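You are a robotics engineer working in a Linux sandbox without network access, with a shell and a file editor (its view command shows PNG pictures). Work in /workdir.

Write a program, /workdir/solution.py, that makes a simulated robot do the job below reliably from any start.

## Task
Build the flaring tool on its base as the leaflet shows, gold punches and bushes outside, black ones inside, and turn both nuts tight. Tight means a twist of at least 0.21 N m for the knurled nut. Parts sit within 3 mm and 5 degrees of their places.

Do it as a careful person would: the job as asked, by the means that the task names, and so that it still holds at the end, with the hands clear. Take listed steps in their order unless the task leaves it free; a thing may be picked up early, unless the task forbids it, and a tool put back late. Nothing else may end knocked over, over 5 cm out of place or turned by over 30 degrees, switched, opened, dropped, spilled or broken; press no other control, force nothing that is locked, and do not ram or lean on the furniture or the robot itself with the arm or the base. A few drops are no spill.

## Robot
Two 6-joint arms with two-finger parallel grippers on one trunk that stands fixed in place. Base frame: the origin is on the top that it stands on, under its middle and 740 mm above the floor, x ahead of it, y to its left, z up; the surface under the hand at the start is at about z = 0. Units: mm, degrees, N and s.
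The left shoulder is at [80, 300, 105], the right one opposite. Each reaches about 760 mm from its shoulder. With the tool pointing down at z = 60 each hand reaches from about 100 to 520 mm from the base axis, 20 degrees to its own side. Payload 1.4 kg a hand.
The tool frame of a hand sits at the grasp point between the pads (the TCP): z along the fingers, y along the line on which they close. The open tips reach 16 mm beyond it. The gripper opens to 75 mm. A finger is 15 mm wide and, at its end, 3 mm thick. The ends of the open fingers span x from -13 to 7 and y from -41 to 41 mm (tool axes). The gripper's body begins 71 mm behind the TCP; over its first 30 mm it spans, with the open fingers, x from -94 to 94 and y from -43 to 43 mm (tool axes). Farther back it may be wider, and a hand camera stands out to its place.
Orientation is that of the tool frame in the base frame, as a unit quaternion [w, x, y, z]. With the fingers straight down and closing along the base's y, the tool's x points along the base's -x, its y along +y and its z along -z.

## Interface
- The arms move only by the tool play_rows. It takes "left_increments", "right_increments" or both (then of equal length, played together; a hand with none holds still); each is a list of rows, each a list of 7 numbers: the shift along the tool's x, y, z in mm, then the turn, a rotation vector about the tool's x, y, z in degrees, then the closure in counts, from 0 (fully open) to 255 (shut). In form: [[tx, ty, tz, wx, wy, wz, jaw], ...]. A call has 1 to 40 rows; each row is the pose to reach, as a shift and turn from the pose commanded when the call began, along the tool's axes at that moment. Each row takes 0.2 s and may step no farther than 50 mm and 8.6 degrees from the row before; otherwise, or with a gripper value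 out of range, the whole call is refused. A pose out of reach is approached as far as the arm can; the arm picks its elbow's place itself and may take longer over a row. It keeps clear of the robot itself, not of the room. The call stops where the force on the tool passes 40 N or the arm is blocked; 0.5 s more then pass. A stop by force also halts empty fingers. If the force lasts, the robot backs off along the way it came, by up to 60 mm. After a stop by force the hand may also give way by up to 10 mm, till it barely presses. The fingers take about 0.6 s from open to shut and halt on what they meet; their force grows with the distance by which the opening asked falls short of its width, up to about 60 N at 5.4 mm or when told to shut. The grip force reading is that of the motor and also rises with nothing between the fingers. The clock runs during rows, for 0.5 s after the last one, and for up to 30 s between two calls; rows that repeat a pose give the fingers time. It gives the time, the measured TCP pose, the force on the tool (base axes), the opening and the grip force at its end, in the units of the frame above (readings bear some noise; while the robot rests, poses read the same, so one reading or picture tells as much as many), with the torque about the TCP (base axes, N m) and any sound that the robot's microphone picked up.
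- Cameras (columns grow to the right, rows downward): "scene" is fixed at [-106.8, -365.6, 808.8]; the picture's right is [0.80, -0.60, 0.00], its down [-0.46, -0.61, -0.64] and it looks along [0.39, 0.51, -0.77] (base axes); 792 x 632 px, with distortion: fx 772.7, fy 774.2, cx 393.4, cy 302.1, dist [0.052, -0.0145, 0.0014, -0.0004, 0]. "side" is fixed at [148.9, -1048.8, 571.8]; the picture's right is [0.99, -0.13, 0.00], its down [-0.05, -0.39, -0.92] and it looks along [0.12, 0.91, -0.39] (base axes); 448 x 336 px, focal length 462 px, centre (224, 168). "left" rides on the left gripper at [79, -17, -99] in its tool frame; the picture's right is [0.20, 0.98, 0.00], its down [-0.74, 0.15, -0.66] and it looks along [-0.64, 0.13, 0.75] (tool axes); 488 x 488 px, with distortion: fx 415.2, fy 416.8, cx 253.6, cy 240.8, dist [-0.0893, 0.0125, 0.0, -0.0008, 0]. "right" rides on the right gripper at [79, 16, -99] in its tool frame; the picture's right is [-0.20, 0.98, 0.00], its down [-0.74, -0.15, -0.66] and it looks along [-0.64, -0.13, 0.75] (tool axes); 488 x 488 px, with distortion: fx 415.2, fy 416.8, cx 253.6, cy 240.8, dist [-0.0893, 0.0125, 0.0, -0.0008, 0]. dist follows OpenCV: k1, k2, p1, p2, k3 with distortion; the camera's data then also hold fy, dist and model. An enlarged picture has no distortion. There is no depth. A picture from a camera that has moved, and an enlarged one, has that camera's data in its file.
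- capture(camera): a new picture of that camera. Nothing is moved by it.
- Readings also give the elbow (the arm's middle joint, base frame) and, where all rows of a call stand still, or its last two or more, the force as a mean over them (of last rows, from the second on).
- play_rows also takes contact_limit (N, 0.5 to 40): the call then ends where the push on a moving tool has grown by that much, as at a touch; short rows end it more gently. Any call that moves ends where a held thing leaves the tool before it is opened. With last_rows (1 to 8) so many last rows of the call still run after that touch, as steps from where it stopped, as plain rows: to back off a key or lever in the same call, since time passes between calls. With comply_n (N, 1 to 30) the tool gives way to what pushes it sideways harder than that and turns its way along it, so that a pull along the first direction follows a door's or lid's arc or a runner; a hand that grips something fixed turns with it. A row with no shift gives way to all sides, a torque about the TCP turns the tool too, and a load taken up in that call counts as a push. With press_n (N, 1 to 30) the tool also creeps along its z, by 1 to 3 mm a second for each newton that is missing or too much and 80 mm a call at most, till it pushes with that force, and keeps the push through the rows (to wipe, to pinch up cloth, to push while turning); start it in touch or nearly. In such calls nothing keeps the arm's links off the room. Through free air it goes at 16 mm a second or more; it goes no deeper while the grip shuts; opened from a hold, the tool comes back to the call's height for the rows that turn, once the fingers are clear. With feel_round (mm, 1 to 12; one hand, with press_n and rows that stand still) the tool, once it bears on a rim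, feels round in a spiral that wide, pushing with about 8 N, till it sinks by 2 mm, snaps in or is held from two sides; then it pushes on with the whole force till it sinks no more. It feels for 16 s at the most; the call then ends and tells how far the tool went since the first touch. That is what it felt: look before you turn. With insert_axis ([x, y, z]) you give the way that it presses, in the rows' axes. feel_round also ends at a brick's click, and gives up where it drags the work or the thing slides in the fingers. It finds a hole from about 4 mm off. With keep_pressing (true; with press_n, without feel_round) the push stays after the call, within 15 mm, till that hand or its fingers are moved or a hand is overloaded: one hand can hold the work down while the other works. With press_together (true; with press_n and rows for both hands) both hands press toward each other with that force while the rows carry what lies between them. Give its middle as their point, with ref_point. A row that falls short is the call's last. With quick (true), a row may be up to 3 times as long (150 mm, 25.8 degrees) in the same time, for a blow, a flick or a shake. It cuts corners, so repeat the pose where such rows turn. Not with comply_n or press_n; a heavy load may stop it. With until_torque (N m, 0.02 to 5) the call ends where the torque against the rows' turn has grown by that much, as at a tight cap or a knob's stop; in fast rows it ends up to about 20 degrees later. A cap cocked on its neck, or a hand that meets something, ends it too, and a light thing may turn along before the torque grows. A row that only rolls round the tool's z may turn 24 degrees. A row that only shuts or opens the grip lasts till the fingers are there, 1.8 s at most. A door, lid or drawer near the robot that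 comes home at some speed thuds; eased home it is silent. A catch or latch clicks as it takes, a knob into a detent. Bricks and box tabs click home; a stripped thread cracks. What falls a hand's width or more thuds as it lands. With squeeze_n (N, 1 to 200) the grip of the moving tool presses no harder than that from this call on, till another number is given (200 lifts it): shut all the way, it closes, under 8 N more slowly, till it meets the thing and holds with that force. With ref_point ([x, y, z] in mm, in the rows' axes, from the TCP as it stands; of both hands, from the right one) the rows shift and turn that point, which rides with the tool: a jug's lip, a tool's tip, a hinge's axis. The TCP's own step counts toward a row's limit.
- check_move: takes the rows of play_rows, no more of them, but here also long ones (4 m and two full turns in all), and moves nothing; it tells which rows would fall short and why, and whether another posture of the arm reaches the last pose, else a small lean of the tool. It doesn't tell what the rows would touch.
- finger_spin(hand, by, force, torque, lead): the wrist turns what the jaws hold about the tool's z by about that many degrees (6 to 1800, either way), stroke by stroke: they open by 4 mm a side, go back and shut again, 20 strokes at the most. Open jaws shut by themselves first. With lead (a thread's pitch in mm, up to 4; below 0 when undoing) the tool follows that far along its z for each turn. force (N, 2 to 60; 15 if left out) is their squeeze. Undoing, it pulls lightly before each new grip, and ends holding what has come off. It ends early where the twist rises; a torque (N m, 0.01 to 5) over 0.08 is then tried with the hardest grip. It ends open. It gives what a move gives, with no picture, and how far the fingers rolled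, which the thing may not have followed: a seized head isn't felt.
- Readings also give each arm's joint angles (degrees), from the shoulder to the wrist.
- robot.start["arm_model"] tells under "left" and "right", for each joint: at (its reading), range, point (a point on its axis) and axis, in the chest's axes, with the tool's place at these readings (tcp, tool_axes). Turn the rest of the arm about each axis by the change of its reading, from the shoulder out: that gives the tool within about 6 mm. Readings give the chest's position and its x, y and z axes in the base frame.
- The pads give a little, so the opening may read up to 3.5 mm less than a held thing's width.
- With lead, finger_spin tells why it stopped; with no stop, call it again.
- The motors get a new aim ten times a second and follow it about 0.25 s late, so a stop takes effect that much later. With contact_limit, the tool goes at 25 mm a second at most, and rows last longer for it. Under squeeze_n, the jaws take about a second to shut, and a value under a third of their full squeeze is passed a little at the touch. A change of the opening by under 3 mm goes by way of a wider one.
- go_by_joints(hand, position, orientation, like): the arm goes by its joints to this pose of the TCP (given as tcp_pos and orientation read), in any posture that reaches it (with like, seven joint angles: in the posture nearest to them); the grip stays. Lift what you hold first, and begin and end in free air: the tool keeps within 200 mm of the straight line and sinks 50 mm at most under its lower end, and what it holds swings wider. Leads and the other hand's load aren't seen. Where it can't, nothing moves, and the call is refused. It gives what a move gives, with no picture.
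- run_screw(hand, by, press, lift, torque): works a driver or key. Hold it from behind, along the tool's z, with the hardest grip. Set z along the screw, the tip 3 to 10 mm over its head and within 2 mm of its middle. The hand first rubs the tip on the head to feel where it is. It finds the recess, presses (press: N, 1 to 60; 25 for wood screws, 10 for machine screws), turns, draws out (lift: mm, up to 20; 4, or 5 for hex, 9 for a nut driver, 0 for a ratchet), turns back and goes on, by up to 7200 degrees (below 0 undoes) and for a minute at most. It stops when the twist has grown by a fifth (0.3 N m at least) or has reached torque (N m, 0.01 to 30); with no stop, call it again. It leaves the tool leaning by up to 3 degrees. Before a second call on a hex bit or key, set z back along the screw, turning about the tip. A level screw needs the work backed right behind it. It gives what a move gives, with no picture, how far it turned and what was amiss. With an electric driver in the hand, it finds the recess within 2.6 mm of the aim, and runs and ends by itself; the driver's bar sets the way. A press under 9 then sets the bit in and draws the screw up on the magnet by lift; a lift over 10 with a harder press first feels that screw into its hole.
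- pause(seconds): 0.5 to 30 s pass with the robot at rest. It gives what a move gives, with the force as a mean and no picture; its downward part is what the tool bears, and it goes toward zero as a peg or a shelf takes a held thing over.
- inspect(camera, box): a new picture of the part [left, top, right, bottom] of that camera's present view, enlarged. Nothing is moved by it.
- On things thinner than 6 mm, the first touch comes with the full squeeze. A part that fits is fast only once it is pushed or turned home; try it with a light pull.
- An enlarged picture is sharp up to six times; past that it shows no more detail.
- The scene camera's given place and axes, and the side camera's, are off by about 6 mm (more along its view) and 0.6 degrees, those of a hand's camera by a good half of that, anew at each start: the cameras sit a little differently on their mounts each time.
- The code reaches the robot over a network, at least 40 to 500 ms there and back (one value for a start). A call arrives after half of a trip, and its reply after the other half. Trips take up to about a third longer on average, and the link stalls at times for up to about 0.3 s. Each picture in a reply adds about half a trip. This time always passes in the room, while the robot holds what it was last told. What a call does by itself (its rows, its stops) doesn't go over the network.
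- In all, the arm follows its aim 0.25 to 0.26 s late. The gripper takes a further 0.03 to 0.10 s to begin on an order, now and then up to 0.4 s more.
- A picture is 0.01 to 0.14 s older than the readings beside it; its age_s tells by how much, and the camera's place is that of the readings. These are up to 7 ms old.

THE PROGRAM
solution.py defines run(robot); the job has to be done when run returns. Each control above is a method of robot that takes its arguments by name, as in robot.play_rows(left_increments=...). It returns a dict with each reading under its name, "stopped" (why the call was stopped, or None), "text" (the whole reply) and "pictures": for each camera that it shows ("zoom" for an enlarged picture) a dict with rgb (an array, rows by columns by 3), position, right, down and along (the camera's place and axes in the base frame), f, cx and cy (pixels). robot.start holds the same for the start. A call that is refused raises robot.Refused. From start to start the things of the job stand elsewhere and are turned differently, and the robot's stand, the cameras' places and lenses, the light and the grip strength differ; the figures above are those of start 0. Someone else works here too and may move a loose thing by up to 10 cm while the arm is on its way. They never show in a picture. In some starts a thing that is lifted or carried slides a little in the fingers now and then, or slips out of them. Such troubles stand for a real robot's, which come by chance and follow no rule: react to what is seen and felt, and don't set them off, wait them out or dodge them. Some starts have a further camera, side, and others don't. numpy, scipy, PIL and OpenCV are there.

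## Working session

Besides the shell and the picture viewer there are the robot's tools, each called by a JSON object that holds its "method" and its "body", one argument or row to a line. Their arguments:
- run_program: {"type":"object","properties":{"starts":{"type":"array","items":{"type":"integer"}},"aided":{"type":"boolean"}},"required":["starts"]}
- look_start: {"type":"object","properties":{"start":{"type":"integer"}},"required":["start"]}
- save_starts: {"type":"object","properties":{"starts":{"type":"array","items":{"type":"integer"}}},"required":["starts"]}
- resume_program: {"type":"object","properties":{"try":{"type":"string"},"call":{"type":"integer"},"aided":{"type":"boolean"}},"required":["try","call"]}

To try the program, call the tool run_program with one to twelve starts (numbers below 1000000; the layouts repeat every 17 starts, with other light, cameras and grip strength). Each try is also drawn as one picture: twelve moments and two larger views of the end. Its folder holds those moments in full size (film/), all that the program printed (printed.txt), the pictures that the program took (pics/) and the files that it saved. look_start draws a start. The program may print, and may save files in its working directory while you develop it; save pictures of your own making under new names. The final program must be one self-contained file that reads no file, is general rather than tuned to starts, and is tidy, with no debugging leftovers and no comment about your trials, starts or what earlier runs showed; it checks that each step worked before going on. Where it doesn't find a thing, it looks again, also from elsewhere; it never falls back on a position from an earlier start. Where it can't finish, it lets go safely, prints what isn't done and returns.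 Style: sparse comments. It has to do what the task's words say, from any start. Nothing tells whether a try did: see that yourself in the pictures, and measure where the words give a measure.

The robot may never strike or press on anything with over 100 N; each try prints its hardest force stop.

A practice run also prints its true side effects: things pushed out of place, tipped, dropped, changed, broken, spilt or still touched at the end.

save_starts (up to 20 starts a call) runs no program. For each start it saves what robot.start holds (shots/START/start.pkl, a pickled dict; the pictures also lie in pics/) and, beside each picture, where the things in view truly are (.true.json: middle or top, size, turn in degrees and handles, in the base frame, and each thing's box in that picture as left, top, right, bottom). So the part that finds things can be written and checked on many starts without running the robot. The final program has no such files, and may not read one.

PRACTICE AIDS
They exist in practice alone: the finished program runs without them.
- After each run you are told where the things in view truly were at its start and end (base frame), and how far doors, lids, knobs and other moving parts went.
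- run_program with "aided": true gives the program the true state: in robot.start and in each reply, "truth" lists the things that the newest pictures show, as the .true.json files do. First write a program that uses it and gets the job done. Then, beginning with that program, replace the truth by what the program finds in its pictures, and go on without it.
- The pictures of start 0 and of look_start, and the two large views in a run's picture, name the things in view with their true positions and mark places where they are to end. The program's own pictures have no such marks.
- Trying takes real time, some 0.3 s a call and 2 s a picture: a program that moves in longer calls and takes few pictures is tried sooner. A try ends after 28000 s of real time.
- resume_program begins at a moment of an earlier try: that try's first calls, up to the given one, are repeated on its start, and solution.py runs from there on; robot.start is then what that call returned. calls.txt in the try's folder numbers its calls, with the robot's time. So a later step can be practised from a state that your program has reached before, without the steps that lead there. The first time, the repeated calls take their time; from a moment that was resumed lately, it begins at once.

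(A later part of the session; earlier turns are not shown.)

```bash
cd /workdir; cat src/d_arm.py src/e_paths.py
```

```text
from c_vision import *


# ---------------------------------------------------------------- the arms

JOINT_LO, JOINT_HI = np.array([-100, -70, 18, -86, -80, -116]), np.array([100, 110, 165, 86.5, 80, 116])
SHOULDER, UPPER_ARM, FOREARM, CRANK, WRIST, TOOL = 20.1, 263.7, 252.1, 13.73, 73.4, (44.0, 0.0, 166.3)
TIP, FULL_OPEN = 16.0, 75.0
TIPS = np.array([0, 0, TIP])
# Sections of a finger: z, least x, thickness.
FINGER = np.array([(16, -5, 2.8), (6, -14.5, 4.8), (-10, -29, 7.6), (-25, -43, 14), (-42, -63, 21),
                   (-51, -93, 26), (-62, -93, 26)])
FINGER_FRONT = 5.5


def finger_spheres():
    rows = []
    for z in (15.6, 12, 6, 0, -8, -16, -25, -34, -42, -51, -60):
        back, thick = (np.interp(-z, -FINGER[:, 0], FINGER[:, k]) for k in (1, 2))
        margin = 0.4 + (15.6 - z) * 0.05
        for x in np.linspace(back, FINGER_FRONT, int((FINGER_FRONT - back) / (4 + margin * 2)) + 2):
            rows += [(x, y, z, margin) for y in np.linspace(margin * 0.8, thick, 2 + int(thick / 13))]
    return np.array(rows)


def body_spheres(side):
    rows = [(x, y, -73, 14) for x in np.linspace(-83, -3, 8) for y in np.linspace(-34, 34, 7)]
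    rows += [(-44, 0, z, 36) for z in (-105, -130)] + [(-44, y, -166, 42) for y in (-15, 15)]
    rows += [(87, -18 * side, -107, 21)] + [(x, -0.2 * x * side, -120, 14) for x in (0, 20, 40, 60, 75)]
    return np.array(rows, float)


FINGER_SPHERES = finger_spheres()
LINK_SPHERES = {1: [(0, 0, z, 52) for z in (60, 130, 200, 264)],
                2: [(-60, 0, z, 50) for z in (30, 90, 150, 200, 245)] + [(0, 0, 0, 52)],
                3: [(0, 0, 30, 42), (-45, 0, 73, 42), (45, 0, 73, 42)]}


class Trouble(Exception):
    """A step that did not work and may be tried again."""


def chain(q):
    """The frames of the links and of the tool, seen from the arm's own base."""
    q = np.moveaxis(np.asarray(q, float), -1, 0)
    crank = np.radians(CRANK)
    L = [turn(2, q[0]) @ shift(x=SHOULDER)]
    L.append(L[0] @ turn(1, q[1]))
    L.append(L[1] @ shift(z=UPPER_ARM) @ turn(1, q[2]))
    L.append(L[2] @ shift(-FOREARM * np.sin(crank), 0, FOREARM * np.cos(crank)) @ turn(1, q[3]))
    L.append(L[3] @ shift(z=WRIST) @ turn(0, q[4]))
    return L + [L[4] @ turn(2, q[5]) @ shift(*TOOL)]


def unchain(T):
    W = T[..., :3, 3] - T[..., :3, :3] @ TOOL
    yaw = heading(W)
    R = turn(2, -yaw) @ T
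    pitch = np.arctan2(R[..., 0, 2], R[..., 2, 2]) % (2 * np.pi)
    r = np.hypot(W[..., 0], W[..., 1]) - SHOULDER - WRIST * np.sin(pitch)
    z = W[..., 2] - WRIST * np.cos(pitch)
    bent = np.arccos(np.clip((r * r + z * z - UPPER_ARM ** 2 - FOREARM ** 2) / (2 * UPPER_ARM * FOREARM), -1, 1))
    q1 = np.degrees(np.arctan2(r, z) - np.arctan2(FOREARM * np.sin(bent), UPPER_ARM + FOREARM * np.cos(bent)))
    q2 = np.degrees(bent) + CRANK
    return np.stack([yaw, q1, q2, np.degrees(pitch) - q1 - q2, -np.degrees(np.arcsin(R[..., 1, 2].clip(-1, 1))),
                     np.degrees(np.arctan2(R[..., 1, 0], R[..., 1, 1]))], -1)


def jaw_counts(width):
    return int(round(255 * (1 - np.clip(width / FULL_OPEN, 0, 1))))


class Arm:
    """Joint angles and poses are true ones, but for aim and read, which are as the motors count them.

    errors: six joint offsets, four sags, shift and turn of the camera, tilt and shift of the base.
    """

    def __init__(self, robot, name):
        self.robot, self.name, self.side = robot, name, 1 if name == "left" else -1
        self.axis = np.array([60.0, 300.0 * self.side, 105.0])
        self.jaw, self.held, self.grasp, self.load = 0, None, None, None
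        self.take(robot.start)
        self.lose_track()
        picture = robot.start["pictures"][name]
        self.lens = np.array([picture["f"], picture["cx"], picture["cy"], len(picture["rgb"])])
        self.given_mount = inv(shift(*self.axis) @ chain(self.read)[-1]) @ camera_pose(picture)
        self.errors = np.zeros(21)
        self.body = body_spheres(self.side)
        self.rest = np.array([42.0 * self.side, -35, 115, 76, 0, 0])

    def take(self, reply):
        self.reply = reply
        R = Rotation.from_quat(np.roll(reply[self.name + "_orientation"], -1)).as_matrix()
        self.read = unchain(frame(R, reply[self.name + "_tcp_pos"] - self.axis))

    @property
    def width(self):
        return self.reply[self.name + "_width"]

    @property
    def mount(self):
        about_tips = shift(z=TIP) @ from_twist(np.r_[0, 0, 0, self.errors[13:16]]) @ shift(z=-TIP)
        return about_tips @ shift(*self.errors[10:13]) @ self.given_mount

    @property
    def stand(self):
        return from_twist(np.r_[self.axis + self.errors[18:], self.errors[16:18], 0])

    @property
    def q(self):
        return self.read + self.bend(self.read)

    @property
    def pose(self):
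        return self.links(self.q)[-1]

    def links(self, q):
        stand = self.stand
        return [stand @ T for T in chain(q)]

    def solve(self, T):
        return unchain(inv(self.stand) @ T)

    def slack(self, q):
        """Degrees left to the nearest joint limit."""
        q = q - self.errors[:6] - np.r_[0, self.errors[6:10], 0] * (0, 8, 4, 0, 0, 0)
        return np.minimum(q - JOINT_LO, JOINT_HI - q).min(-1)

    def gravity(self, q):
        L = chain(q)
        at = [T[..., :3, 3] for T in L]
        masses = [(1.4, (at[1] + at[2]) / 2), (1.0, (at[2] + at[3]) / 2), (0.8, (at[3] + at[4]) / 2),
                  (0.8, at[4] + 70 * L[5][..., :3, 2])]
        return np.stack([sum(m * (np.cross(p - at[j], -0.00981 * UP) * L[j][..., :3, int(j < 4)]).sum(-1)
                             for m, p in masses[j - 1:]) for j in range(1, 5)], -1)

    def bend(self, q):
        """True less read joint angles: an offset and a sag under the arm's weight."""
        out = np.zeros(np.shape(q)) + self.errors[:6]
        out[..., 1:5] += self.errors[6:10] * self.gravity(q)
        return out

    def as_read(self, q):
        return q - self.bend(q - self.bend(q))

    def hand_spheres(self, width):
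        half = FINGER_SPHERES + (0, width / 2, 0, 0)
        return np.concatenate([half, half * (1, -1, 1, 1), self.body])

    def hand_hulls(self, T):
        hulls = [apply(T, grid((-94, 8), (-46, 46), (-68, -85)).T)]
        for sign, (a, b) in itertools.product((-1, 1), zip(FINGER, FINGER[1:])):
            hulls.append(apply(T, [(x, sign * (self.width / 2 + y), z) for z, back, thick in (a, b)
                                   for x in (back, FINGER_FRONT) for y in (0, thick)]))
        return hulls

    def hand_solids(self, T):
        parts = [box((-94, -46, -85), (8, 46, -62))]
        for sign, (a, b) in itertools.product((-1, 1), zip(FINGER, FINGER[1:])):
            near, far = sorted((sign * self.width / 2, sign * (self.width / 2 + b[2])))
            parts.append(box((b[1], near, b[0]), (FINGER_FRONT, far, a[0])))
        return [s.moved(T) for s in parts]

    def solids(self, margin=0.0):
        L = self.links(self.q)
        at = [T[:3, 3] for T in L]
        knee = apply(L[2], (-60, 0, 0))
        parts = [rod(self.axis * (1, 1, 0), self.axis + 40 * UP, 58), rod(at[1], apply(L[1], (0, 0, 310)), 52),
                 rod(knee - 40 * L[2][:3, 2], at[3] + 35 * L[2][:3, 2], 52),
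                 box((-88, -45, -35), (88, 45, 110)).moved(L[3]),
                 box((-96, -66, -170), (10, 66, -20)).moved(L[5]), box((-45, -50, -25), (9, 50, 17)).moved(L[5]),
                 box((0, -34, -130), (104, 34, -90)).moved(L[5])]
        return [Solid(s.T, s.half + margin, s.rounded) for s in parts]

    def gaps(self, q, solids, width, load=None):
        """Clearance of the arm, with what it holds, at each row of joint angles."""
        L = self.links(q)
        S = self.hand_spheres(width) if load is None else np.concatenate([self.hand_spheres(width), load])
        P = [apply(L[5], S[:, :3])] + [apply(L[k], np.array(v)[:, :3]) for k, v in LINK_SPHERES.items()]
        radii = np.concatenate([S[:, 3]] + [np.array(v)[:, 3] for v in LINK_SPHERES.values()])
        gap = clearance(np.concatenate(P, 1), radii, solids)
        folded = q[:, 2] > 110
        own = apply(inv(L[1][folded]) @ L[5][folded], S[:, :3])
        own[..., 2] -= own[..., 2].clip(-60, UPPER_ARM)
        gap[folded] = np.minimum(gap[folded], (norm(own, axis=2) - S[:, 3]).min(1) - 54)
        return gap

    def play(self, aims, **options):
        """Sends rows; returns why the arm stopped, if it did."""
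        for first in range(0, len(aims), 40):
            part = np.array(aims[first:first + 40])
            rows = twist(inv(chain(self.aim)[-1]) @ chain(part)[-1]).round(3).tolist()
            self.take(self.robot.play_rows(**{self.name + "_increments": [r + [self.jaw] for r in rows]}, **options))
            stopped = self.reply["stopped"] or ("out of reach" in self.reply["text"] and "out of reach")
            if stopped:
                self.aim = self.stopped_at(np.concatenate([[self.aim], part]), stopped)
                return stopped
            self.aim = part[-1]
        return None

    def stopped_at(self, aims, why):
        """A stop at a touch leaves the command on the rows' line; any other leaves it near the reading."""
        q = np.concatenate([np.linspace(a, b, 12) for a, b in zip(aims, aims[1:])])
        miss = norm(apply(chain(q)[-1], TIPS[None])[:, 0] - apply(chain(self.read)[-1], TIPS), axis=1)
        if "contact" in why and miss.min() < 6:
            self.doubt[:3, :3] += 0.5 * np.eye(3)
            return q[miss.argmin()]
        self.lose_track()
        return self.aim

    def lose_track(self):
        self.aim, self.doubt = self.read, np.diag([9.0] * 3 + [0.6] * 3)
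        self.doubt_at = chain(self.aim)[-1][:3, 3]

    def resync(self):
        """After a free move: weighs the reading against the pose that is believed to be commanded."""
        A, R = chain(self.aim)[-1], chain(self.read)[-1]
        lever = np.eye(6)
        lever[:3, 3:] = np.radians(np.cross(np.eye(3), A[:3, 3] - self.doubt_at)).T
        about = shift(*A[:3, 3])
        miss = twist(inv(about) @ R @ inv(A) @ about)
        doubt = lever @ self.doubt @ lever.T + np.diag([0.01 + 20 * (norm(miss[:3]) > 8)] * 3 + [0.0005] * 3)
        gain = doubt @ inv(doubt + np.diag([3.0] * 3 + [0.25] * 3))
        self.aim = unchain(about @ from_twist(gain @ miss) @ inv(about) @ A)
        self.doubt, self.doubt_at = doubt - gain @ doubt, A[:3, 3]

    def follow(self, path, step=44.0, hold=1, **options):
        """Goes through waypoints in joint space, easing in and out."""
        path = np.concatenate([[self.aim], self.as_read(np.array(path))])

        def between(t):
            return np.stack([np.interp(t, np.arange(len(path)), q) for q in path.T], -1)

        at = np.linspace(0, len(path) - 1, 1 + max(60, 3 * len(path)))
        T = chain(between(at))[-1]
        d = twist(inv(T[:-1]) @ T[1:])
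        rows = np.r_[0, np.cumsum(np.maximum(norm(d[:, :3], axis=1) / step, norm(d[:, 3:], axis=1) / 7.6) + 1e-9)]
        n = int(rows[-1] + 0.95) + 1
        pace = np.minimum(1, 0.55 * np.minimum(np.arange(1, n + 1), np.arange(n, 0, -1)))
        aims = between(np.interp(np.cumsum(pace) / pace.sum() * rows[-1], rows, at))
        return self.play(list(aims) + [aims[-1]] * hold, **options)

    def line(self, T, start=None):
        start = self.pose if start is None else start
        d = twist(inv(start) @ T)
        n = int(max(norm(d[:3]) / 10, norm(d[3:]) / 4)) + 1
        return self.solve(np.array([start @ from_twist(d * (k + 1) / n) for k in range(n)]))

    def slide(self, T, step=12.0, **options):
        return self.follow(self.line(T), step, 0, **options)

    def settle(self, T, within=0.5, tries=6):
        """Nudges the fingertips to a pose; the joints stick, so each nudge adds what is still missing."""
        goal = self.as_read(self.solve(T))
        nudge = np.zeros(6)
        for _ in range(tries):
            miss = norm((apply(self.pose, TIPS) - apply(T, TIPS)) * (1, 1, 0.6))
            if miss < within:
                break
            if miss > 8 or abs(goal + nudge - self.aim).max() > 3:
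                self.slide(T, 5)
            else:
                nudge = np.clip(nudge + 0.6 * (goal - self.read), -0.8, 0.8)
                self.play([goal + nudge] * 2)

    def set_jaws(self, width, **options):
        self.jaw = jaw_counts(width)
        return self.play([self.aim], **options)

    def look(self, box=None):
        if box is None:
            picture = self.robot.capture(camera=self.name)["pictures"][self.name]
        else:
            picture = self.robot.inspect(camera=self.name, box=[int(v) for v in box])["pictures"]["zoom"]
        return self.view_of(picture)

    def look_at(self, thing, margin=12.0):
        """A picture that is enlarged as far as the thing allows."""
        camera = self.pose @ self.mount
        P = apply(inv(camera) @ thing.T, thing.shape.hull)
        uv = P[:, :2] / np.maximum(P[:, 2:], 20) * self.lens[0] + self.lens[1:3]
        side = max(np.ptp(uv, axis=0).max() + 2 * margin * self.lens[0] / norm(P.mean(0)), 170)
        if side > 0.75 * self.lens[3]:
            return self.look()
        corner = np.clip((uv.min(0) + uv.max(0) - side) / 2, 0, self.lens[3] - side)
        return self.look(np.r_[corner, corner + side])

    def view_of(self, picture):
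        self.read = unchain(shift(*-self.axis) @ camera_pose(picture) @ inv(self.given_mount))
        view = View(picture)
        view.arm, view.read = self, self.read
        self.repose(view)
        view.mask = cv2.dilate(view.paint(self.hand_hulls(view.tool)), np.ones((3, 3)),
                               iterations=int(1 + view.f[0] / 200))
        return view

    def repose(self, view):
        view.tool = self.links(view.read + self.bend(view.read))[-1]
        view.T = view.tool @ self.mount
from d_arm import *


# ---------------------------------------------------------------- free moves and viewpoints

JOINT_WEIGHT = np.array([1.0, 1.0, 0.8, 0.6, 0.6, 0.5])


def travel(a, b):
    return norm((a - b) * JOINT_WEIGHT, axis=-1)


def path_is_free(arm, way, solids, ends):
    """Far from its two ends a path needs more room than the ends themselves have."""
    q = np.concatenate([np.linspace(a, b, int(travel(a, b) / 1.5) + 2) for a, b in zip(way, way[1:])])
    tcp = arm.links(q)[-1][:, :3, 3]
    need = np.minimum(9, np.minimum(ends[0] - 0.8 + 0.1 * norm(tcp - tcp[0], axis=1),
                                    ends[1] - 0.8 + 0.1 * norm(tcp - tcp[-1], axis=1)))
    return all((arm.gaps(q[k::5], solids, arm.width, arm.load) >= need[k::5]).all() for k in range(min(5, len(q))))


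def route(arm, start, goal, solids):
    ends = arm.gaps(np.array([start, goal]), solids, arm.width, arm.load)

    def raised(q, by):
        T = shift(z=by) @ arm.links(q)[-1]
        up = arm.solve(T)
        if arm.slack(up) < 0:
            up = np.clip(up, JOINT_LO + arm.errors[:6], JOINT_HI + arm.errors[:6] - 2)
        return up

    def tucked(q):
        return np.array([q[0], -15, 100, 75, q[4], q[5]])

    leave = [[], [raised(start, 35)], [raised(start, 80)], [raised(start, 130)], [raised(start, 60), tucked(start)]]
    enter = [[], [raised(goal, 35)], [raised(goal, 80)], [raised(goal, 130)], [tucked(goal), raised(goal, 60)]]
    ways = [np.array([start] + a + b + [goal]) for a in leave for b in enter]
    ways.sort(key=lambda w: travel(w[1:], w[:-1]).sum())
    for way in ways:
        if path_is_free(arm, way, solids, ends):
            return way[1:]
    rng = np.random.default_rng(0)
    for _ in range(150):
        via = [np.clip(q + rng.normal(0, 1, 6) * (12, 12, 12, 12, 20, 30) - (0, 10, 0, 0, 0, 0),
                       JOINT_LO + 6, JOINT_HI - 6) for q in (start, goal)]
        if path_is_free(arm, np.array([start] + via + [goal]), solids, ends):
            return via + [goal]
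    raise Trouble("no free path for the %s arm" % arm.name)


def viewpoints(arm, point, distances):
    """Joint angles that show a point above the fingers, and the slant of each line of sight."""
    yaw, pitch, lean, far = grid(np.arange(0, 360, 15), (-30, -15, 0, 15, 30), (-30, -15, 0, 15, 30), distances)
    T = turn(2, yaw) @ DOWN @ turn(1, pitch) @ turn(0, lean)
    at = arm.mount[:3, 3] + far[:, None] * (arm.mount[:3, :3] @ unit(np.array([0, -0.2, 1])))
    T[:, :3, 3] = point - (T[:, :3, :3] @ at[..., None])[..., 0]
    q = arm.solve(T)
    ok = arm.slack(q) > 2
    eyes = (T[ok] @ arm.mount)[:, :3, 3]
    return q[ok], eyes, angle(eyes - point, UP)


def first_free(arm, q, cost, solids, width, need=9.0, load=None):
    order = np.argsort(cost)
    order = order[np.isfinite(cost[order])]
    for part in np.array_split(order, len(order) // 60 + 1) if len(order) else ():
        free = part[arm.gaps(q[part], solids, width, load) >= need]
        if len(free):
            return free[0]
    return None
```

```bash
cd /workdir; cat src/f_calib.py src/g_find.py
```

```text
from e_paths import *


# ---------------------------------------------------------------- calibration

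ERROR_SPREAD = np.r_[1.2, 1.2, 1.2, 2, 2, 2.5, 0.05, 0.08, 0.5, 0.6, [4.0] * 3, [0.3] * 3, 0.35, 0.35, 2, 2, 0.7]
ARM_NOISE = np.r_[[0.5] * 3, [0.12] * 3]


class Fingertips:
    """The outline that the two fingers show to their own camera."""
    CORNERS = np.array([(-29.3, 0.8, -10.6), (-14.8, 0, 5.4), (-5.1, 0, 15.6), (5.3, 0, 15.4), (5.4, 2.8, 16),
                        (5.3, 4.8, 5.4), (5.3, 7.4, -9.6)])
    lo = hi = np.array([0, 0, TIP])
    solids = ()

    def __init__(self, width):
        ends = [(self.CORNERS + (0, width / 2, 0)) * (1, s, 1) for s in (-1, 1)]
        self.sides = [(a, b) for e in ends for a, b in zip(e, e[1:])]

    def outline(self, eye, spacing):
        t = np.linspace(0.15, 0.85, 8)[:, None]
        return (np.concatenate([a + (b - a) * t for a, b in self.sides]),
                np.repeat([unit(b - a) for a, b in self.sides], len(t), 0))


def fit_fingertips(view):
    view.mask[:] = 0
    tips = Thing(Fingertips(view.arm.width), view.tool)
    sight = unit(tips.centre - view.eye) @ view.tool[:3, :3]
    return Fit(view, [tips], (8, 8, 8, 0.01, 0.01, 0.01), axes=view.tool[:3, :3], reach=1.0, search=11,
               tries=[np.r_[d * sight, 0, 0, 0] for d in np.arange(-18, 19, 1.5)])


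class Calibration:
    """Finds joint offsets, sag and camera mounts from views of things that lie flat on the table."""

    def __init__(self, arms):
        self.arms, self.marks, self.sights = arms, [], []
        self.centre = {arm: np.zeros(21) for arm in arms}
        self.spread = {arm: ERROR_SPREAD.copy() for arm in arms}

    def set_mount(self, arm, fit):
        arm.errors[10:13] -= twist(inv(fit.pivot) @ fit.move @ fit.pivot)[:3]
        self.centre[arm][10:13], self.spread[arm][10:13] = arm.errors[10:13], 0.05

    def landmark(self, T):
        self.marks.append((twist(T)[[0, 1, 5]],) * 2)
        return len(self.marks) - 1

    def pose(self, mark):
        x, y, yaw = self.marks[mark][1]
        return flat(x, y, 0, yaw)

    def add(self, view, mark, fit):
        seen = fit.move @ fit.pivot
        lever = np.eye(6)
        lever[:3, 3:] = np.radians(np.cross(np.eye(3), seen[:3, 3] - view.tool[:3, 3])).T
        C = inv(fit.info + 1e-3 * np.eye(6)) + lever * ARM_NOISE ** 2 @ lever.T
        self.sights.append((view.arm, view.read, mark, inv(view.T) @ seen, inv(fit.T) @ seen,
                            np.linalg.cholesky(inv(C)).T))

    def misfit(self, x):
        marks = x[42:].reshape(-1, 3)
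        out = []
        for arm, errors in zip(self.arms, x[:42].reshape(2, 21)):
            arm.errors = errors
            own = [s[1:] for s in self.sights if s[0] is arm]
            if own:
                q, mark, seen, offset, weight = map(np.array, zip(*own))
                T = flat(*marks[mark, :2].T, 0, marks[mark, 2]) @ offset
                d = twist(inv(arm.links(q + arm.bend(q))[-1] @ arm.mount @ seen) @ T)
                out.append((weight @ d[..., None])[..., 0])
        return np.concatenate(out)

    def solve(self):
        centre = np.concatenate([self.centre[a] for a in self.arms] + [m[0] for m in self.marks])
        prior = 1 / np.concatenate([self.spread[a] for a in self.arms] + [(15, 15, 2)] * len(self.marks)) ** 2
        x = np.concatenate([a.errors for a in self.arms] + [m[1] for m in self.marks])
        for k in range(4):
            r = self.misfit(x)
            weight = np.repeat(1 / (1 + (r * r).sum(1) / 30) if k else np.ones(len(r)), 6)
            J = np.stack([(self.misfit(x + d) - r).ravel() for d in np.eye(len(x)) * 1e-3], 1) / 1e-3
            x = x - np.linalg.solve(J.T * weight @ J + np.diag(prior), J.T @ (weight * r.ravel()) + prior * (x - centre))
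        self.marks = [(m[0], now) for m, now in zip(self.marks, x[42:].reshape(-1, 3))]
        return self.misfit(x)
from f_calib import *


# ---------------------------------------------------------------- finding things

TABLE = np.array([(40.0, 720.0), (-640.0, 720.0)])


def colour_map(view, colour):
    """Where the picture has this colour, judged against the table's colour in the same camera."""
    if not hasattr(view, "shades"):
        c = np.log((cv2.GaussianBlur(view.rgb.astype(np.float32), (0, 0), 0.9) + 4) / (view.white + 4))
        view.shades = c.mean(2), c[..., 0] - c[..., 1], c[..., 1] - c[..., 2]
    light, red, yellow = view.shades
    if colour == "gold":
        return (yellow > 0.36) & (red > -0.1) & (red < 0.45)
    if colour == "red":
        return (red > 0.28) & (yellow < 0.1)
    if colour == "blue":
        return (yellow < -0.36) & (red + yellow < -0.6) & (light > -1.1)
    if colour == "black":
        return (light < -0.72) & (yellow < 0.12) & (red < 0.2) & (red + yellow > -0.75)
    if colour == "wood":
        return (red > 0.07) & (red < 0.3) & (yellow > 0.08) & (yellow < 0.45)
    if colour == "steel":
        return (red + 1.5 * yellow - 0.2 * np.maximum(light, 0) < -0.2) & (light > -0.65) & (red + yellow > -0.6)
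    table = (abs(red) < 0.09) & (yellow < 0.1) & (yellow - 0.3 * np.maximum(light, 0) > -0.11) & (light > -0.7)
    return table if colour == "table" else ~table & ~colour_map(view, "wood")


def sample(view, image, P):
    """The image's value where each point falls, 0 where it cannot be seen."""
    uv = view.project(P)
    ok = view.shows(uv, 1)
    out = np.zeros(ok.shape, np.float32)
    u, v = np.round(uv[ok]).astype(int).T
    out[ok] = image[v, u]
    return out


def colour_share(view, thing, others=()):
    """How much of what can be seen of a thing has its colour."""
    hulls = [s.corners() for s in thing.solids()[:None if thing.shape.round else 1]]
    if thing.shape is DOWEL and abs(thing.T[2, 2]) > 0.8:
        hulls = [H[H[:, 2] > thing.centre[2]] for H in hulls]
    v, u = np.nonzero(view.paint(hulls) > view.mask)
    pick = slice(None, None, len(u) // 300 + 1)
    u, v = u[pick], v[pick]
    P = view.eye + view.ray(np.stack([u, v], 1)) * (norm(thing.centre - view.eye) - thing.shape.hi[1])
    seen = colour_map(view, thing.shape.colour)[v, u][~hidden(P, view.eye, others)]
    return seen.sum() / max(len(seen), 1)


def seen_share(view, thing, others=()):
    P = apply(thing.T, thing.shape.edges[::len(thing.shape.edges) // 60, 0])
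    return (view.shows(view.project(P)) & ~hidden(P + 3 * unit(view.eye - P), view.eye, others, 1.0)).mean()


def slab_guesses(view, shape, z, known, count):
    """The level poses, with the underside at z, at which a big thing's top best covers its colour."""
    lo, hi = shape.solids[0].corners().min(0), shape.solids[0].corners().max(0)
    x, y = grid(np.linspace(lo[0] + 5, hi[0] - 5, 10), np.linspace(lo[1] + 5, hi[1] - 5, 5))
    inner = np.stack([x, y, np.full_like(x, hi[2])], 1)
    rim = (abs(x - x.mean()) > np.ptp(x) / 2.01, abs(y) > np.ptp(y) / 2.01)
    outer = np.concatenate([inner[rim[k]] + 15 * np.sign(inner[rim[k]] - inner.mean(0)) * np.eye(3)[k] for k in (0, 1)])
    image = colour_map(view, shape.colour) * np.float32(2) - 1
    image[view.cover(t for t in known if t.shape.colour == shape.colour or t.shape is LEAFLET) > 0] = -1
    if shape is RACK:
        image[view.cover(t for t in known if t.shape in PLATES) > 0] = 0
    if shape is LEAFLET:
        x, y = grid(np.arange(470, 680, 10), np.arange(-350, 400, 12))
        inner = grid((4, 40, 90, 140), np.linspace(-203, 203, 16), [0]).T
        outer = np.concatenate([apply(inv(LEAFLET_SLANT), grid([-12], np.linspace(-200, 200, 14), [0]).T),
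                                grid((10, 30, 50, 70), (-238, -222, 222, 238), [0]).T])
        turns = turn(2, np.arange(-15, 16, 2.5)) @ LEAFLET_SLANT
    else:
        x, y = grid(*(np.arange(*span, hi[1] / 13 + 3) for span in TABLE))
        near = cv2.dilate(np.where(view.mask, 0, image), np.ones((7, 7)))
        ok = np.sum([sample(view, near, np.stack([x + u, y + v, 0 * x + z + hi[2]], 1)) > 0
                     for u, v in grid((-0.6, 0, 0.6), (-0.6, 0, 0.6)).T * hi[1]], 0) > 2
        x, y, turns = x[ok], y[ok], turn(2, np.arange(0, 360 if shape is BOARD else 180, 5))
    terms = [(image, inner), (-image, outer)]
    if shape is BOARD:
        terms += [(colour_map(view, colour) * np.float32(1.5),
                   np.concatenate([grid((u - 5, u + 5), (v - 5, v + 5), [w + part.hi[2] - 3]).T
                                   for part, u, v, w in BOARD_STOCK if part.colour == colour]))
                  for colour in ("gold", "blue", "black")]
    at = np.stack([x, y, 0 * x + z], 1)
    score = np.array([sum(sample(view, values, at[:, None] + apply(R, P)).mean(1) for values, P in terms) for R in turns])
    found = []
    while len(found) < count and score.size and score.max() > 0.4:
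        k, i = np.unravel_index(score.argmax(), score.shape)
        found += [shift(*at[i]) @ turns[k] @ R for R in turn(2, [0, 90] if shape is RACK else [0])]
        score[:, norm(at - at[i], axis=1) < (60 if shape is BOARD else 30)] = -2
    return found


def stocked(board):
    return [Thing(shape, board.T @ shift(x, y, z), board) for shape, x, y, z in BOARD_STOCK]


def find_slab(view, shape, known):
    """The best place of a big thing in a view, with its worth."""
    others, loose, found = solids_of(known), shape in PLATES, [(0.0, None)]
    for T in slab_guesses(view, shape, 12 * loose, known, 6):
        thing = Thing(shape, T)
        fit = Fit(view, [thing] + (stocked(thing) if shape is BOARD else []),
                  (12, 12, 10, 6, 5, 3) if loose else (12, 12, 5, 0.7, 0.7, 3), others,
                  T[:3, :3] if loose else np.eye(3), 5, 16 if loose else 40, spins(UP, 4.5), 2)
        thing.T = fit.T
        log('      slab', shape.name, thing.centre, round(fit.support, 2), round(colour_share(view, thing, others), 2), round(seen_share(view, thing), 2))
        if seen_share(view, thing) > 0.35 and colour_share(view, thing, others) > 0.35:
            found.append((fit.support, thing))
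        if found[-1][0] > 0.8:
            break
    return max(found, key=lambda f: f[0])


def floor_under(P, supports):
    z = np.zeros(P.shape[:-1])
    for s in supports:
        over = (abs(s.local(P))[..., :2] < s.half[:2]).all(-1)
        z = np.maximum(z, over * (s.T[2, 3] + s.half[2]))
    return z


def skin(shape, spacing):
    """Points on a shape's edges and barrels."""
    P = [shape.edges[::max(1, round(spacing / shape.pitch)), 0]]
    for x, y, r, z0, z1 in shape.barrels:
        a, z = grid(np.arange(8) * np.pi / 4, np.arange(z0, z1, spacing))
        P.append(np.stack([x + r * np.cos(a), y + r * np.sin(a), z], 1))
    return np.concatenate(P)


def height_above(shape, T, supports):
    P = apply(T, skin(shape, 3))
    return (P[..., 2] - floor_under(P, supports)).min(-1)


def resting_tilts(shape):
    if shape in PUNCH.values():
        return 83, 180
    if shape in BUSH.values():
        return 0, 82, 90, 180
    return 0, 90


def pin_guesses(view, shape, blob, corner, supports):
    """Poses of a turned part whose silhouette best matches a blob, with how well they do."""
    v, u = np.nonzero(blob)
    uv = np.array([u.mean(), v.mean()]) + corner
    middle = (shape.lo + shape.hi) / 2
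    near = [s for s in supports if min(s.distance(view.ground(uv, z)) for z in (10, 40)) < 22]
    levels = {0} | {round(s.T[2, 3] + s.extent[2]) for s in near}
    stances = [(tilt, level, 0.1 * (tilt == 180)) for tilt in resting_tilts(shape) for level in levels]
    stances += [(0, level - shape.shank, 0.05) for level in levels if 0 < shape.shank < level]
    stances += [(tilt, 0, 0.12) for tilt in (35, 50, 65, 115, 135) if near and shape.hi[2] > 20]
    found = []
    for tilt, level, odd in stances:
        for R in turn(2, np.arange(0, 360, 15) if tilt % 180 else [0]) @ turn(1, tilt):
            hulls = [apply(R, s.corners() - middle) for s in shape.solids]
            low = min(H[:, 2].min() for H in hulls)
            for cut in (-20, 3, 18) if shape is DOWEL and tilt == 0 else [-99]:
                part = [np.maximum(H, (-99, -99, cut)) for H in hulls]
                lump = np.average([H.mean(0) for H in part], 0, [s.half[0] * s.half[2] for s in shape.solids])
                centre = view.ground(uv, level - low + lump[2]) - lump
                canvas = np.zeros(blob.shape, np.uint8)
                for H in part:
                    outline = cv2.convexHull(np.int32((view.project(H + centre) - corner) * 4))
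                    cv2.fillConvexPoly(canvas, outline, 1, shift=2)
                overlap = (canvas & blob).sum() / (canvas | blob).sum()
                found.append((overlap - odd, tilt, level, shift(*centre) @ R @ shift(*-middle)))
    found.sort(key=lambda f: -f[0])
    out = []
    for overlap, tilt, level, T in found[:60]:
        if overlap > max(0.25, found[0][0] - 0.25) and sum(o[1:3] == (tilt, level) for o in out) < 2:
            if level not in levels or -8 < height_above(shape, T, near) < 3:
                out.append((overlap, tilt, level, T))
    return [(overlap, T) for overlap, _, _, T in out[:5]]


def blobs(view, colour, blank):
    """Patches of one colour, each as a cut-out mask, the cut-out's corner and its area in square mm."""
    image = np.uint8(colour_map(view, colour) & (blank == 0) & (view.mask == 0))
    image = cv2.morphologyEx(image, cv2.MORPH_CLOSE, np.ones((3, 3)))
    count, labels, stats, centres = cv2.connectedComponentsWithStats(image)
    for k in range(1, count):
        x, y, w, h, pixels = stats[k]
        scale = view.scale(view.ground(centres[k], 10))
        if pixels > 10 and 25 < pixels / scale ** 2 < 1800 and max(w, h) < 60 * scale:
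            pad = int(20 * scale)
            blob = np.pad(np.uint8(labels[y:y + h, x:x + w] == k), pad)
            cv2.fillPoly(blob, cv2.findContours(blob, cv2.RETR_EXTERNAL, cv2.CHAIN_APPROX_NONE)[0], 1)
            yield blob, np.array([x - pad, y - pad]), view.ground(centres[k], 10)


def find_pins(view, shapes, known):
    """The turned parts of these shapes that a view shows besides the known things, each with its worth."""
    others, found = solids_of(known), []
    supports = solids_of(t for t in known if not t.shape.round and t.shape is not LEAFLET)
    bores = [rod(apply(t.T, (x, y, z - 1)), apply(t.T, (x, y, z)), r + 2) for t in known for x, y, z, r, _ in t.shape.holes]
    for colour in sorted({shape.colour for shape in shapes}):
        alike = [t for t in known if t.shape.colour == colour or t.shape.round or t.shape is LEAFLET]
        covered = solids_of(alike) + bores + solids_of(t for t in known if t.shape is BASE)[1:]
        blank = view.paint([Solid(s.T, s.half + 2, s.rounded).corners() for s in covered])
        for blob, corner, at in blobs(view, colour, blank):
            if not ((TABLE[:, 0] < at[:2]) & (at[:2] < TABLE[:, 1])).all():
                continue
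            fits = [(0.0, None)]
            for shape in (s for s in PINS if s.colour == colour):
                for overlap, T in pin_guesses(view, shape, blob, corner, supports):
                    lying = abs(T[2, 2]) < 0.94
                    fit = Fit(view, [Thing(shape, T)], (4, 4, 1, 1 + 2 * lying, 1 + 2 * lying, 8), others, reach=2,
                              search=6, tries=spins(UP, 8 * lying, 4), keep=2 - lying)
                    if fit.support > 0.45 and seen_share(view, Thing(shape, fit.T), others) > 0.6:
                        fits.append((fit.score + fit.support / 2 + overlap / 2, Thing(shape, fit.T)))
            worth, thing = max(fits, key=lambda f: f[0])
            if thing:
                log('      pin', thing.shape.name, thing.centre, round(worth, 2), 'tilt', round(angle(thing.T[:3, 2], UP)), round(heading(thing.T[:3, 2])))
            if worth > 0.75 and thing.shape in shapes:
                found.append((worth, thing))
    return found
```

```bash
cd /workdir; cat src/h_plan.py src/i_bench.py src/j_survey.py
```

```text
from g_find import *


# ---------------------------------------------------------------- choosing holds

def holds(shape):
    """Poses that a part may have in the tool frame, and a cost for each."""
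    if shape.round:
        lean, depth, offset, roll = grid(np.arange(-70, 71, 5), (3, 7, 11, 13), [0], [0])
    else:
        lean, depth, offset, roll = grid(np.arange(-35, 36, 5), (7, 10.5, 13), (-30, -15, 0, 15, 30), (-10, -5, 0, 5, 10))
    G = shift(z=depth) @ turn(1, lean) @ turn(0, roll) @ DOWN @ shift(-offset, 0, -shape.grip)
    return G, 0.4 * depth + 4 * (depth > 12) + 0.012 * offset ** 2 + 2.5 * abs(roll) + 0.05 * abs(lean)


def twins(shape, T):
    """Poses in which a part looks the same and the jaws could close on it about level."""
    if not shape.round:
        return T @ turn(2, [0, 180])
    if abs(T[2, 2]) > 0.94:
        return T @ turn(2, np.arange(0, 360, 15))
    out = T @ turn(2, heading(T[2, :2]) + (np.arange(-30, 31, 5) + [[0], [180]]).ravel())
    return np.concatenate([out, out @ shift(z=shape.hi[2]) @ DOWN]) if shape in (DOWEL, SPRING) else out


class Site:
    """The ways in which an arm can come straight down to a part at T, or set it there, with each hold.

    The way down starts rise above T; the jaws may open at any of the heights in drops.
    """

    def __init__(self, arm, shape, G, T, rise, solids, gape, drops=(0,), screens=()):
        self.arm, self.width = arm, min(shape.width + gape, FULL_OPEN)
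        self.solids = solids + Thing(shape, T).solids()
        poses = twins(shape, T)
        self.drop = np.repeat(drops, len(poses)).astype(float)
        self.poses = np.tile(poses, (len(drops), 1, 1))
        self.tool = self.poses @ inv(G)[:, None]
        self.rises = self.drop + (rise - self.drop) * np.array([0, 0.1, 0.25, 0.45, 0.7, 1])[:, None]
        slack = np.minimum(*[arm.slack(arm.solve(shift(z=z) @ self.tool)) for z in self.rises[[0, -1]]])
        tilt = angle(self.tool[..., :3, 2], -UP)
        roll = abs(90 - angle(self.tool[..., :3, 1], UP)) * shape.round
        eyes = (shift(z=rise) @ self.tool @ arm.mount)[..., :3, 3]
        blind = sum(s.blocks(T[:3, 3] + rise * UP, eyes, -4) for s in screens)
        cost = (40 / np.maximum(slack, 1) + 0.05 * tilt + 0.6 * roll + 0.5 * self.drop + 8 * blind
                + 0.3 * np.maximum(angle(eyes - T[:3, 3] - rise * UP, UP) - 65, 0))
        low = (shift(z=self.drop) @ self.tool)[..., 2, :]
        on_table = low[..., 3] + TIP * low[..., 2] - 5 * abs(low[..., 0]) - self.width / 2 * abs(low[..., 1]) < 0.5
        self.cost = np.where((slack > 1.5) & ~on_table, cost, np.inf)

    def best(self, hold, limit=np.inf):
        order = np.argsort(self.cost[hold])
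        order = order[self.cost[hold, order] < limit]
        for part in np.split(order, [4, 16]):
            for z in self.rises:
                if len(part):
                    q = self.arm.solve(shift(z=z[part]) @ self.tool[hold, part])
                    part = part[(self.arm.gaps(q, self.solids, self.width) > 0.5) & (self.arm.slack(q) > 1)]
            if len(part):
                return Stop(self, hold, part[0])
        return None


class Stop:
    def __init__(self, site, hold, k):
        self.cost, self.width, self.drop = site.cost[hold, k], site.width, site.drop[k]
        self.part, self.tool, self.rise = site.poses[k], site.tool[hold, k], site.rises[-1, k]


def best_pair(pick, place, hold_cost, limit=np.inf):
    """The cheapest hold that serves at both sites: its cost, its number and the two stops."""
    least = place.cost.min(1)
    bound = hold_cost + pick.cost.min(1) + least
    best = None
    for hold in np.argsort(bound):
        if bound[hold] >= limit:
            break
        first = pick.best(hold, limit - hold_cost[hold] - least[hold])
        second = first and place.best(hold, limit - hold_cost[hold] - first.cost)
        if second:
            best = hold_cost[hold] + first.cost + second.cost, hold, first, second
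            limit = best[0] - 2
    return best
from h_plan import *


# ---------------------------------------------------------------- what is known of the table

FIXTURES = ([rod((0, 0, 0), (0, 0, 110), 58), rod((0, 0, 60), (-170, 0, 560), 30)]
            + [box((20, y - 105, 0), (100, y + 105, 5)) for y in (-300, 300)])
BLANKET = box((30, -900, 0), (900, 900, 42))
FOLDS = [(-33, 120, 70), (-15, 120, 58), (-35, 110, 80), (5, 88, 80), (22, 70, 80), (38, 45, 80)]


class Bench:
    def __init__(self, robot):
        self.robot = robot
        self.arms = [Arm(robot, "left"), Arm(robot, "right")]
        self.scene_pose = camera_pose(robot.start["pictures"]["scene"])
        self.things, self.base, self.board, self.leaflet = [], None, None, None
        self.screens, self.limits = [box((120, -900, 0), (900, 900, 112))], [680, 520, 520]
        self.white, self.refuted = {}, []

    def other(self, arm):
        return self.arms[arm is self.arms[0]]

    def room(self, *but):
        far, left, right = self.limits
        walls = [box((far, -2000, 0), (2000, 2000, 900)), box((-900, left, 0), (2000, 2000, 900)),
                 box((-900, -2000, 0), (2000, -right - 60, 150))]
        return (FIXTURES + walls + self.screens
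                + solids_of(t for t in self.things if t not in but and t.on not in self.arms))

    def airspace(self, arm):
        """What a free move has to keep clear of."""
        return self.room() + self.other(arm).solids(30) + [BLANKET]

    def group(self, thing):
        return [thing] + [t for t in self.things if t.on is thing]

    def loose(self, shape=None):
        return [t for t in self.things if t.shape in ([shape] if shape else PINS + PLATES) and t.on in (None, self.board)]

    def relocate(self, thing, T):
        move = T @ inv(thing.T)
        for t in self.group(thing):
            t.T = move @ t.T

    def go(self, arm, q, hold=1):
        stopped = arm.follow(route(arm, arm.q, q, self.airspace(arm)), hold=hold)
        if stopped:
            raise Trouble("the %s arm was stopped: %s" % (arm.name, stopped))
        if arm.held is None:
            arm.resync()

    def park(self, arm):
        if travel(arm.q, arm.rest) > 6:
            self.go(arm, arm.rest)

    def unveil(self, P):
        """Folds both arms so that they hide few of these points from the scene camera."""
        for arm in self.arms:
            read, ranked, solids = arm.read, [], self.room() + self.other(arm).solids(40)
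            for yaw, fold in itertools.product(range(-75, 91, 15), FOLDS):
                arm.read = np.array([yaw * arm.side, *fold, 0, 0.0])
                if arm.gaps(arm.read[None], solids, FULL_OPEN)[0] > 10:
                    veiled = hidden(P, self.scene_pose[:3, 3], arm.solids(10)).sum()
                    ranked.append((veiled + 0.03 * travel(arm.read, arm.rest), list(arm.read)))
            arm.read = read
            if ranked and travel(arm.q, min(ranked)[1]) > 6:
                self.go(arm, np.array(min(ranked)[1]))

    def on_table(self, P):
        """Which points are where a part could be."""
        far, left, right = np.array(self.limits) - 15
        ok = (P[..., 0] < far) & (P[..., 1] < left) & (P[..., 1] > -right)
        for s in FIXTURES:
            ok &= s.distance(P * (1, 1, 0)) > 5
        if self.leaflet:
            x, y, _ = apply(LEAFLET_SLANT @ inv(self.leaflet.T), P).T
            ok &= (x < 10) | (abs(y) > 220)
        return ok

    def scene_view(self, box=None):
        if box is None:
            picture = self.robot.capture(camera="scene")["pictures"]["scene"]
        else:
            picture = self.robot.inspect(camera="scene", box=[int(v) for v in box])["pictures"]["zoom"]
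        view = View(picture, self.scene_pose)
        bodies = [Solid(s.T, s.half + 8, s.rounded) for s in FIXTURES] + self.arms[0].solids(10) + self.arms[1].solids(10)
        view.paint([s.corners() for s in bodies], view.mask)
        return self.tinted(view, "scene", box is None)

    def hand_view(self, arm):
        view = arm.look()
        view.paint([s.corners() for s in FIXTURES + self.other(arm).solids() + arm.solids()[:1]], view.mask)
        return self.tinted(view, arm.name, True)

    def tinted(self, view, camera, whole):
        """Notes the table's colour in this camera."""
        if whole:
            uv = np.int32(grid(np.arange(4, view.size[0], 6), np.arange(4, view.size[1], 6)).T)
            x, y, _ = view.ground(uv).T
            bare = (view.mask | view.cover(self.things))[uv[:, 1], uv[:, 0]] == 0
            uv = uv[bare & (x > 60) & (x < self.limits[0] - 100) & (y < self.limits[1]) & (-y < self.limits[2] - 100)]
            if len(uv) > 200:
                self.white[camera] = np.median(view.rgb[uv[:, 1], uv[:, 0]], 0)
        view.white = self.white.get(camera, np.median(view.rgb, (0, 1)))
        return view

    def widen(self, view):
        """Moves the walls out as far as bare table is seen."""
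        out, table = np.arange(500, 860, 10), colour_map(view, "table")
        for k, across in enumerate((np.arange(-500, 500, 20), np.arange(100, 700, 15), np.arange(100, 700, 15))):
            a, b = np.meshgrid(out * (1, 1, -1)[k], across, indexing="ij")
            seen = sample(view, table, np.stack([a, b, 0 * a] if k == 0 else [b, a, 0 * a], -1)).sum(1) > 6
            self.limits[k] = int(max([self.limits[k], *(out[seen] - 15)]))

    def look_from(self, arm, point, distances, prefer=lambda sight: 0):
        """Takes an arm to where its camera has a clear view of a point; gives the line of sight, or None."""
        q, eyes, slant = viewpoints(arm, point, distances)
        cost = (2 * np.maximum(slant - 35, 0) + 0.15 * travel(q, arm.q) + prefer(unit(eyes - point))
                + 0.1 * norm(eyes - point, axis=1))
        cost += 100 * np.any([s.blocks(point, eyes) for s in self.room() if s.distance(point) > 8], 0)
        self.park(self.other(arm))
        k = first_free(arm, q, cost, self.airspace(arm), FULL_OPEN)
        if k is not None:
            arm.jaw = 0
            self.go(arm, q[k], hold=3)
            return unit(eyes[k] - point)

    def nearer(self, point):
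        return self.arms[int(point[1] < 0)]
from i_bench import *


# ---------------------------------------------------------------- the first look round

def calibrate(bench):
    """Each arm looks at the base and the board from several sides."""
    calibration = Calibration(bench.arms)
    marks = {thing: calibration.landmark(thing.T) for thing in (bench.base, bench.board)}
    for arm in bench.arms:
        visited, good = [], 0
        bench.park(bench.other(arm))
        while good < 7 and len(visited) < 12:
            for target in [bench.board] * (arm.side > 0 and len(visited) % 3 != 2) + [bench.base]:
                point = target.T[:3, 3] + 30 * UP
                q, eyes, slant = viewpoints(arm, point, (280, 340, 420))
                cost = 3 * np.maximum(slant - 45, 0) + 0.15 * travel(q, arm.q) + 0.1 * norm(eyes - point, axis=1)
                cost -= np.min([travel(q, v) for v in visited], 0) if visited else 0
                k = first_free(arm, q, cost, bench.airspace(arm), FULL_OPEN)
                if k is not None:
                    break
            else:
                raise Trouble("the %s arm finds no place to look from" % arm.name)
            bench.go(arm, q[k], hold=3)
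            if not visited:
                calibration.set_mount(arm, fit_fingertips(arm.look((110, 100, 400, 390))))
            visited.append(q[k])
            view, used = arm.look(), False
            for thing in sorted(marks, key=lambda t: t is not target):
                arm.repose(view)
                if thing is target or view.shows(view.project(thing.centre[None]))[0]:
                    group = bench.group(thing)
                    search, spin = (55, 6) if good + used == 0 else (25, 3) if good < 4 else (10, 0)
                    fit = Fit(view, group, (15, 15, 15, 3, 3, 3), bench.room(*group), reach=6 if good < 3 else 4,
                              search=search, tries=spins(view.eye - thing.centre, spin), keep=2)
                    if fit.support > 0.5 and fit.count > 150:
                        calibration.add(view, marks[thing], fit)
                        calibration.solve()
                        used = True
                        for t, mark in marks.items():
                            bench.relocate(t, calibration.pose(mark))
            good += used
        if good < 3:
            raise Trouble("the %s camera does not see the base" % arm.name)


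WANTED = {PUNCH_PLATE: 1, BACKING_PLATE: 1, DIE_PLATE: 1, RACK: 1, DOWEL: 2, COLLAR: 2, SPRING: 2, NUT: 2,
          **{shape: 2 for shape in [*BUSH.values(), *PUNCH.values()]}}


def missing(bench):
    return [shape for shape, count in WANTED.items() if sum(t.shape is shape for t in bench.things) < count]


def table_cells(bench):
    x, y = grid(*(np.arange(lo + 60, hi - 30, 22) for lo, hi in TABLE))
    P = np.stack([x, y, 0 * x], 1)
    P[:, 2] = floor_under(P, [t.solids()[0] for t in bench.things if not t.shape.round and t.shape is not LEAFLET]) + 6
    return P


def sees(bench, view, P):
    return view.shows(view.project(P), 12) & ~hidden(P, view.eye, solids_of(bench.things))


def tiles(bench, view, P):
    """Enlarged parts of the scene picture that cover these points."""
    uv, size = view.project(P), view.size / 3.2
    left = np.ones(len(uv), bool)
    while left.any():
        corners = np.clip(uv[left][::3] - size / 2, 0, view.size - size)
        holds = ((uv > corners[:, None] + 14 * (corners[:, None] > 0))
                 & (uv < corners[:, None] + size - 14 * (corners[:, None] + size < view.size - 1))).all(2)
        k = (holds & left).sum(1).argmax()
        if not (holds[k] & left).any():
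            return
        left &= ~holds[k]
        yield bench.scene_view(np.r_[corners[k], corners[k] + size])


def overview(bench):
    """The scene camera's picture with the arms left out, and enlarged parts of it."""
    P, whole, close = table_cells(bench), None, []
    for _ in range(5):
        bench.unveil(P[bench.on_table(P)])
        view = bench.scene_view()
        seen = sees(bench, view, P)
        whole = view.filled(whole) if whole else view
        bench.widen(whole)
        seen &= bench.on_table(P)
        close += tiles(bench, view, P[seen])
        uv = view.project(P)
        P = P[~seen & ((uv > 12) & (uv < view.size - 13)).all(1) & ~hidden(P, view.eye, solids_of(bench.things) + FIXTURES)]
        if bench.on_table(P).sum() < 15 or seen.sum() < 10:
            break
    return whole, close


def lookouts(bench, whole, close, hints):
    """Wide views of the table, each with the closer views that go with it: the scene camera's, then the hands'."""
    yield whole, close
    P = table_cells(bench)
    P = P[bench.on_table(P)]
    unseen = ~np.any([sees(bench, view, P) for view in close], 0)
    for _ in range(2):
        while unseen.any():
            busy = np.min([norm(P[unseen] - t.centre, axis=1) for t in bench.things if t.shape is not LEAFLET], 0)
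            crowd = (norm(P[unseen][:, None] - P[unseen], axis=2) < 110) @ (1 / (40 + busy) ** 2)
            point = hints.pop(0) if hints else P[unseen][crowd.argmax()]
            unseen &= norm(P - point, axis=1) > 35
            arm = bench.nearer(point)
            if bench.look_from(arm, point, (230, 280, 330)) is not None:
                view = bench.hand_view(arm)
                unseen &= ~(sees(bench, view, P) & (norm(P - view.eye, axis=1) < 380))
                yield view, [view]
        unseen[:] = True


def look_over(bench, arm, thing):
    """Places a plate by views from two sides; tells whether it is there."""
    C, sights = np.diag(np.square([8.0, 8, 6, 5, 5, 4])), []
    for search in (30, 8):
        sight = bench.look_from(arm, thing.centre, (240, 290, 340), lambda s: 30 * abs(s @ thing.T[:3, 0]) + sum(
            2 * np.maximum(45 - angle(s, earlier), 0) for earlier in sights))
        if sight is None:
            break
        view, others = bench.hand_view(arm), bench.room(thing)
        fit = Fit(view, [thing], C, others, reach=5, search=search, tries=spins(UP, 6 * (not sights), 2))
        if fit.support < 0.48 or colour_share(view, Thing(thing.shape, fit.T), others) < 0.57:
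            break
        thing.T, C = fit.T, fit.covariance + np.diag(np.square([1.6] * 3 + [0.5] * 3))
        sights.append(sight)
    return bool(sights)


def forget(bench, thing):
    bench.things.remove(thing)
    bench.refuted.append(thing)


def search(bench, views=None):
    """Looks round until every part is found."""
    hints = []
    for wide, close in lookouts(bench, *(views or overview(bench)), hints):
        bench.widen(wide)
        for shape in (s for s in missing(bench) if not s.round):
            worth, thing = find_slab(wide, shape, bench.things)
            if worth > 0.55 and bench.on_table(thing.centre):
                bench.things.append(thing)
                if shape in PLATES and not look_over(bench, bench.nearer(thing.centre), thing):
                    bench.things.remove(thing)
        shapes = [s for s in missing(bench) if s.round]
        found = [f for view in close for f in find_pins(copy.copy(view), shapes, bench.things)] if shapes else []
        for worth, thing in sorted(found, key=lambda f: -f[0]):
            known = bench.things + bench.refuted * (wide.arm is None)
            fresh = all(norm(thing.centre - t.centre) > 9 for t in known if t.shape.round)
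            if fresh and thing.shape in missing(bench) and bench.on_table(thing.centre):
                if worth > (0.92 if wide.arm else 1.05):
                    bench.things.append(thing)
                elif not wide.arm and all(norm(thing.centre - point) > 30 for point in hints):
                    hints.append(thing.centre)
        log('  missing', [s.name for s in missing(bench)], bench.limits)
        if missing(bench) in ([], [RACK]):
            return
    raise Trouble("cannot find the " + ", ".join(shape.name for shape in missing(bench)))


def survey(bench):
    whole, close = overview(bench)
    found = {}
    for shape in (BOARD, BASE, LEAFLET):
        worth, thing = find_slab(whole, shape, bench.things)
        if worth > 0.55:
            found[shape] = thing
            bench.things += [thing] + (stocked(thing) if shape is BOARD else [])
    if BASE not in found or BOARD not in found:
        raise Trouble("cannot find the base and the parts block")
    bench.base, bench.board, bench.leaflet = found[BASE], found[BOARD], found.get(LEAFLET)
    for thing in (bench.base, bench.board):
        at = whole.ground(whole.project(thing.centre), thing.centre[2] - thing.T[2, 3])
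        bench.relocate(thing, flat(*at[:2], 0, heading(thing.T[:2, 0])))
    bench.screens = [] if bench.leaflet else [box((540, -350, 0), (900, 450, 260))]
    calibrate(bench)
    now = [t for t in bench.things if t.shape is not LEAFLET]
    fit = Fit(whole, now, (10, 10, 10, 0.8, 0.8, 0.8), reach=4, search=30, tries=spins(UP, 1.5))
    bench.scene_pose = inv(fit.move) @ bench.scene_pose
    for view in [whole] + close:
        view.T = bench.scene_pose
    if bench.leaflet:
        bench.leaflet.T = inv(fit.move) @ bench.leaflet.T
        bench.screens = [box((85, -209, 0), (160, 209, 140)).moved(bench.leaflet.T @ inv(LEAFLET_SLANT))]
    search(bench, (whole, close))
```

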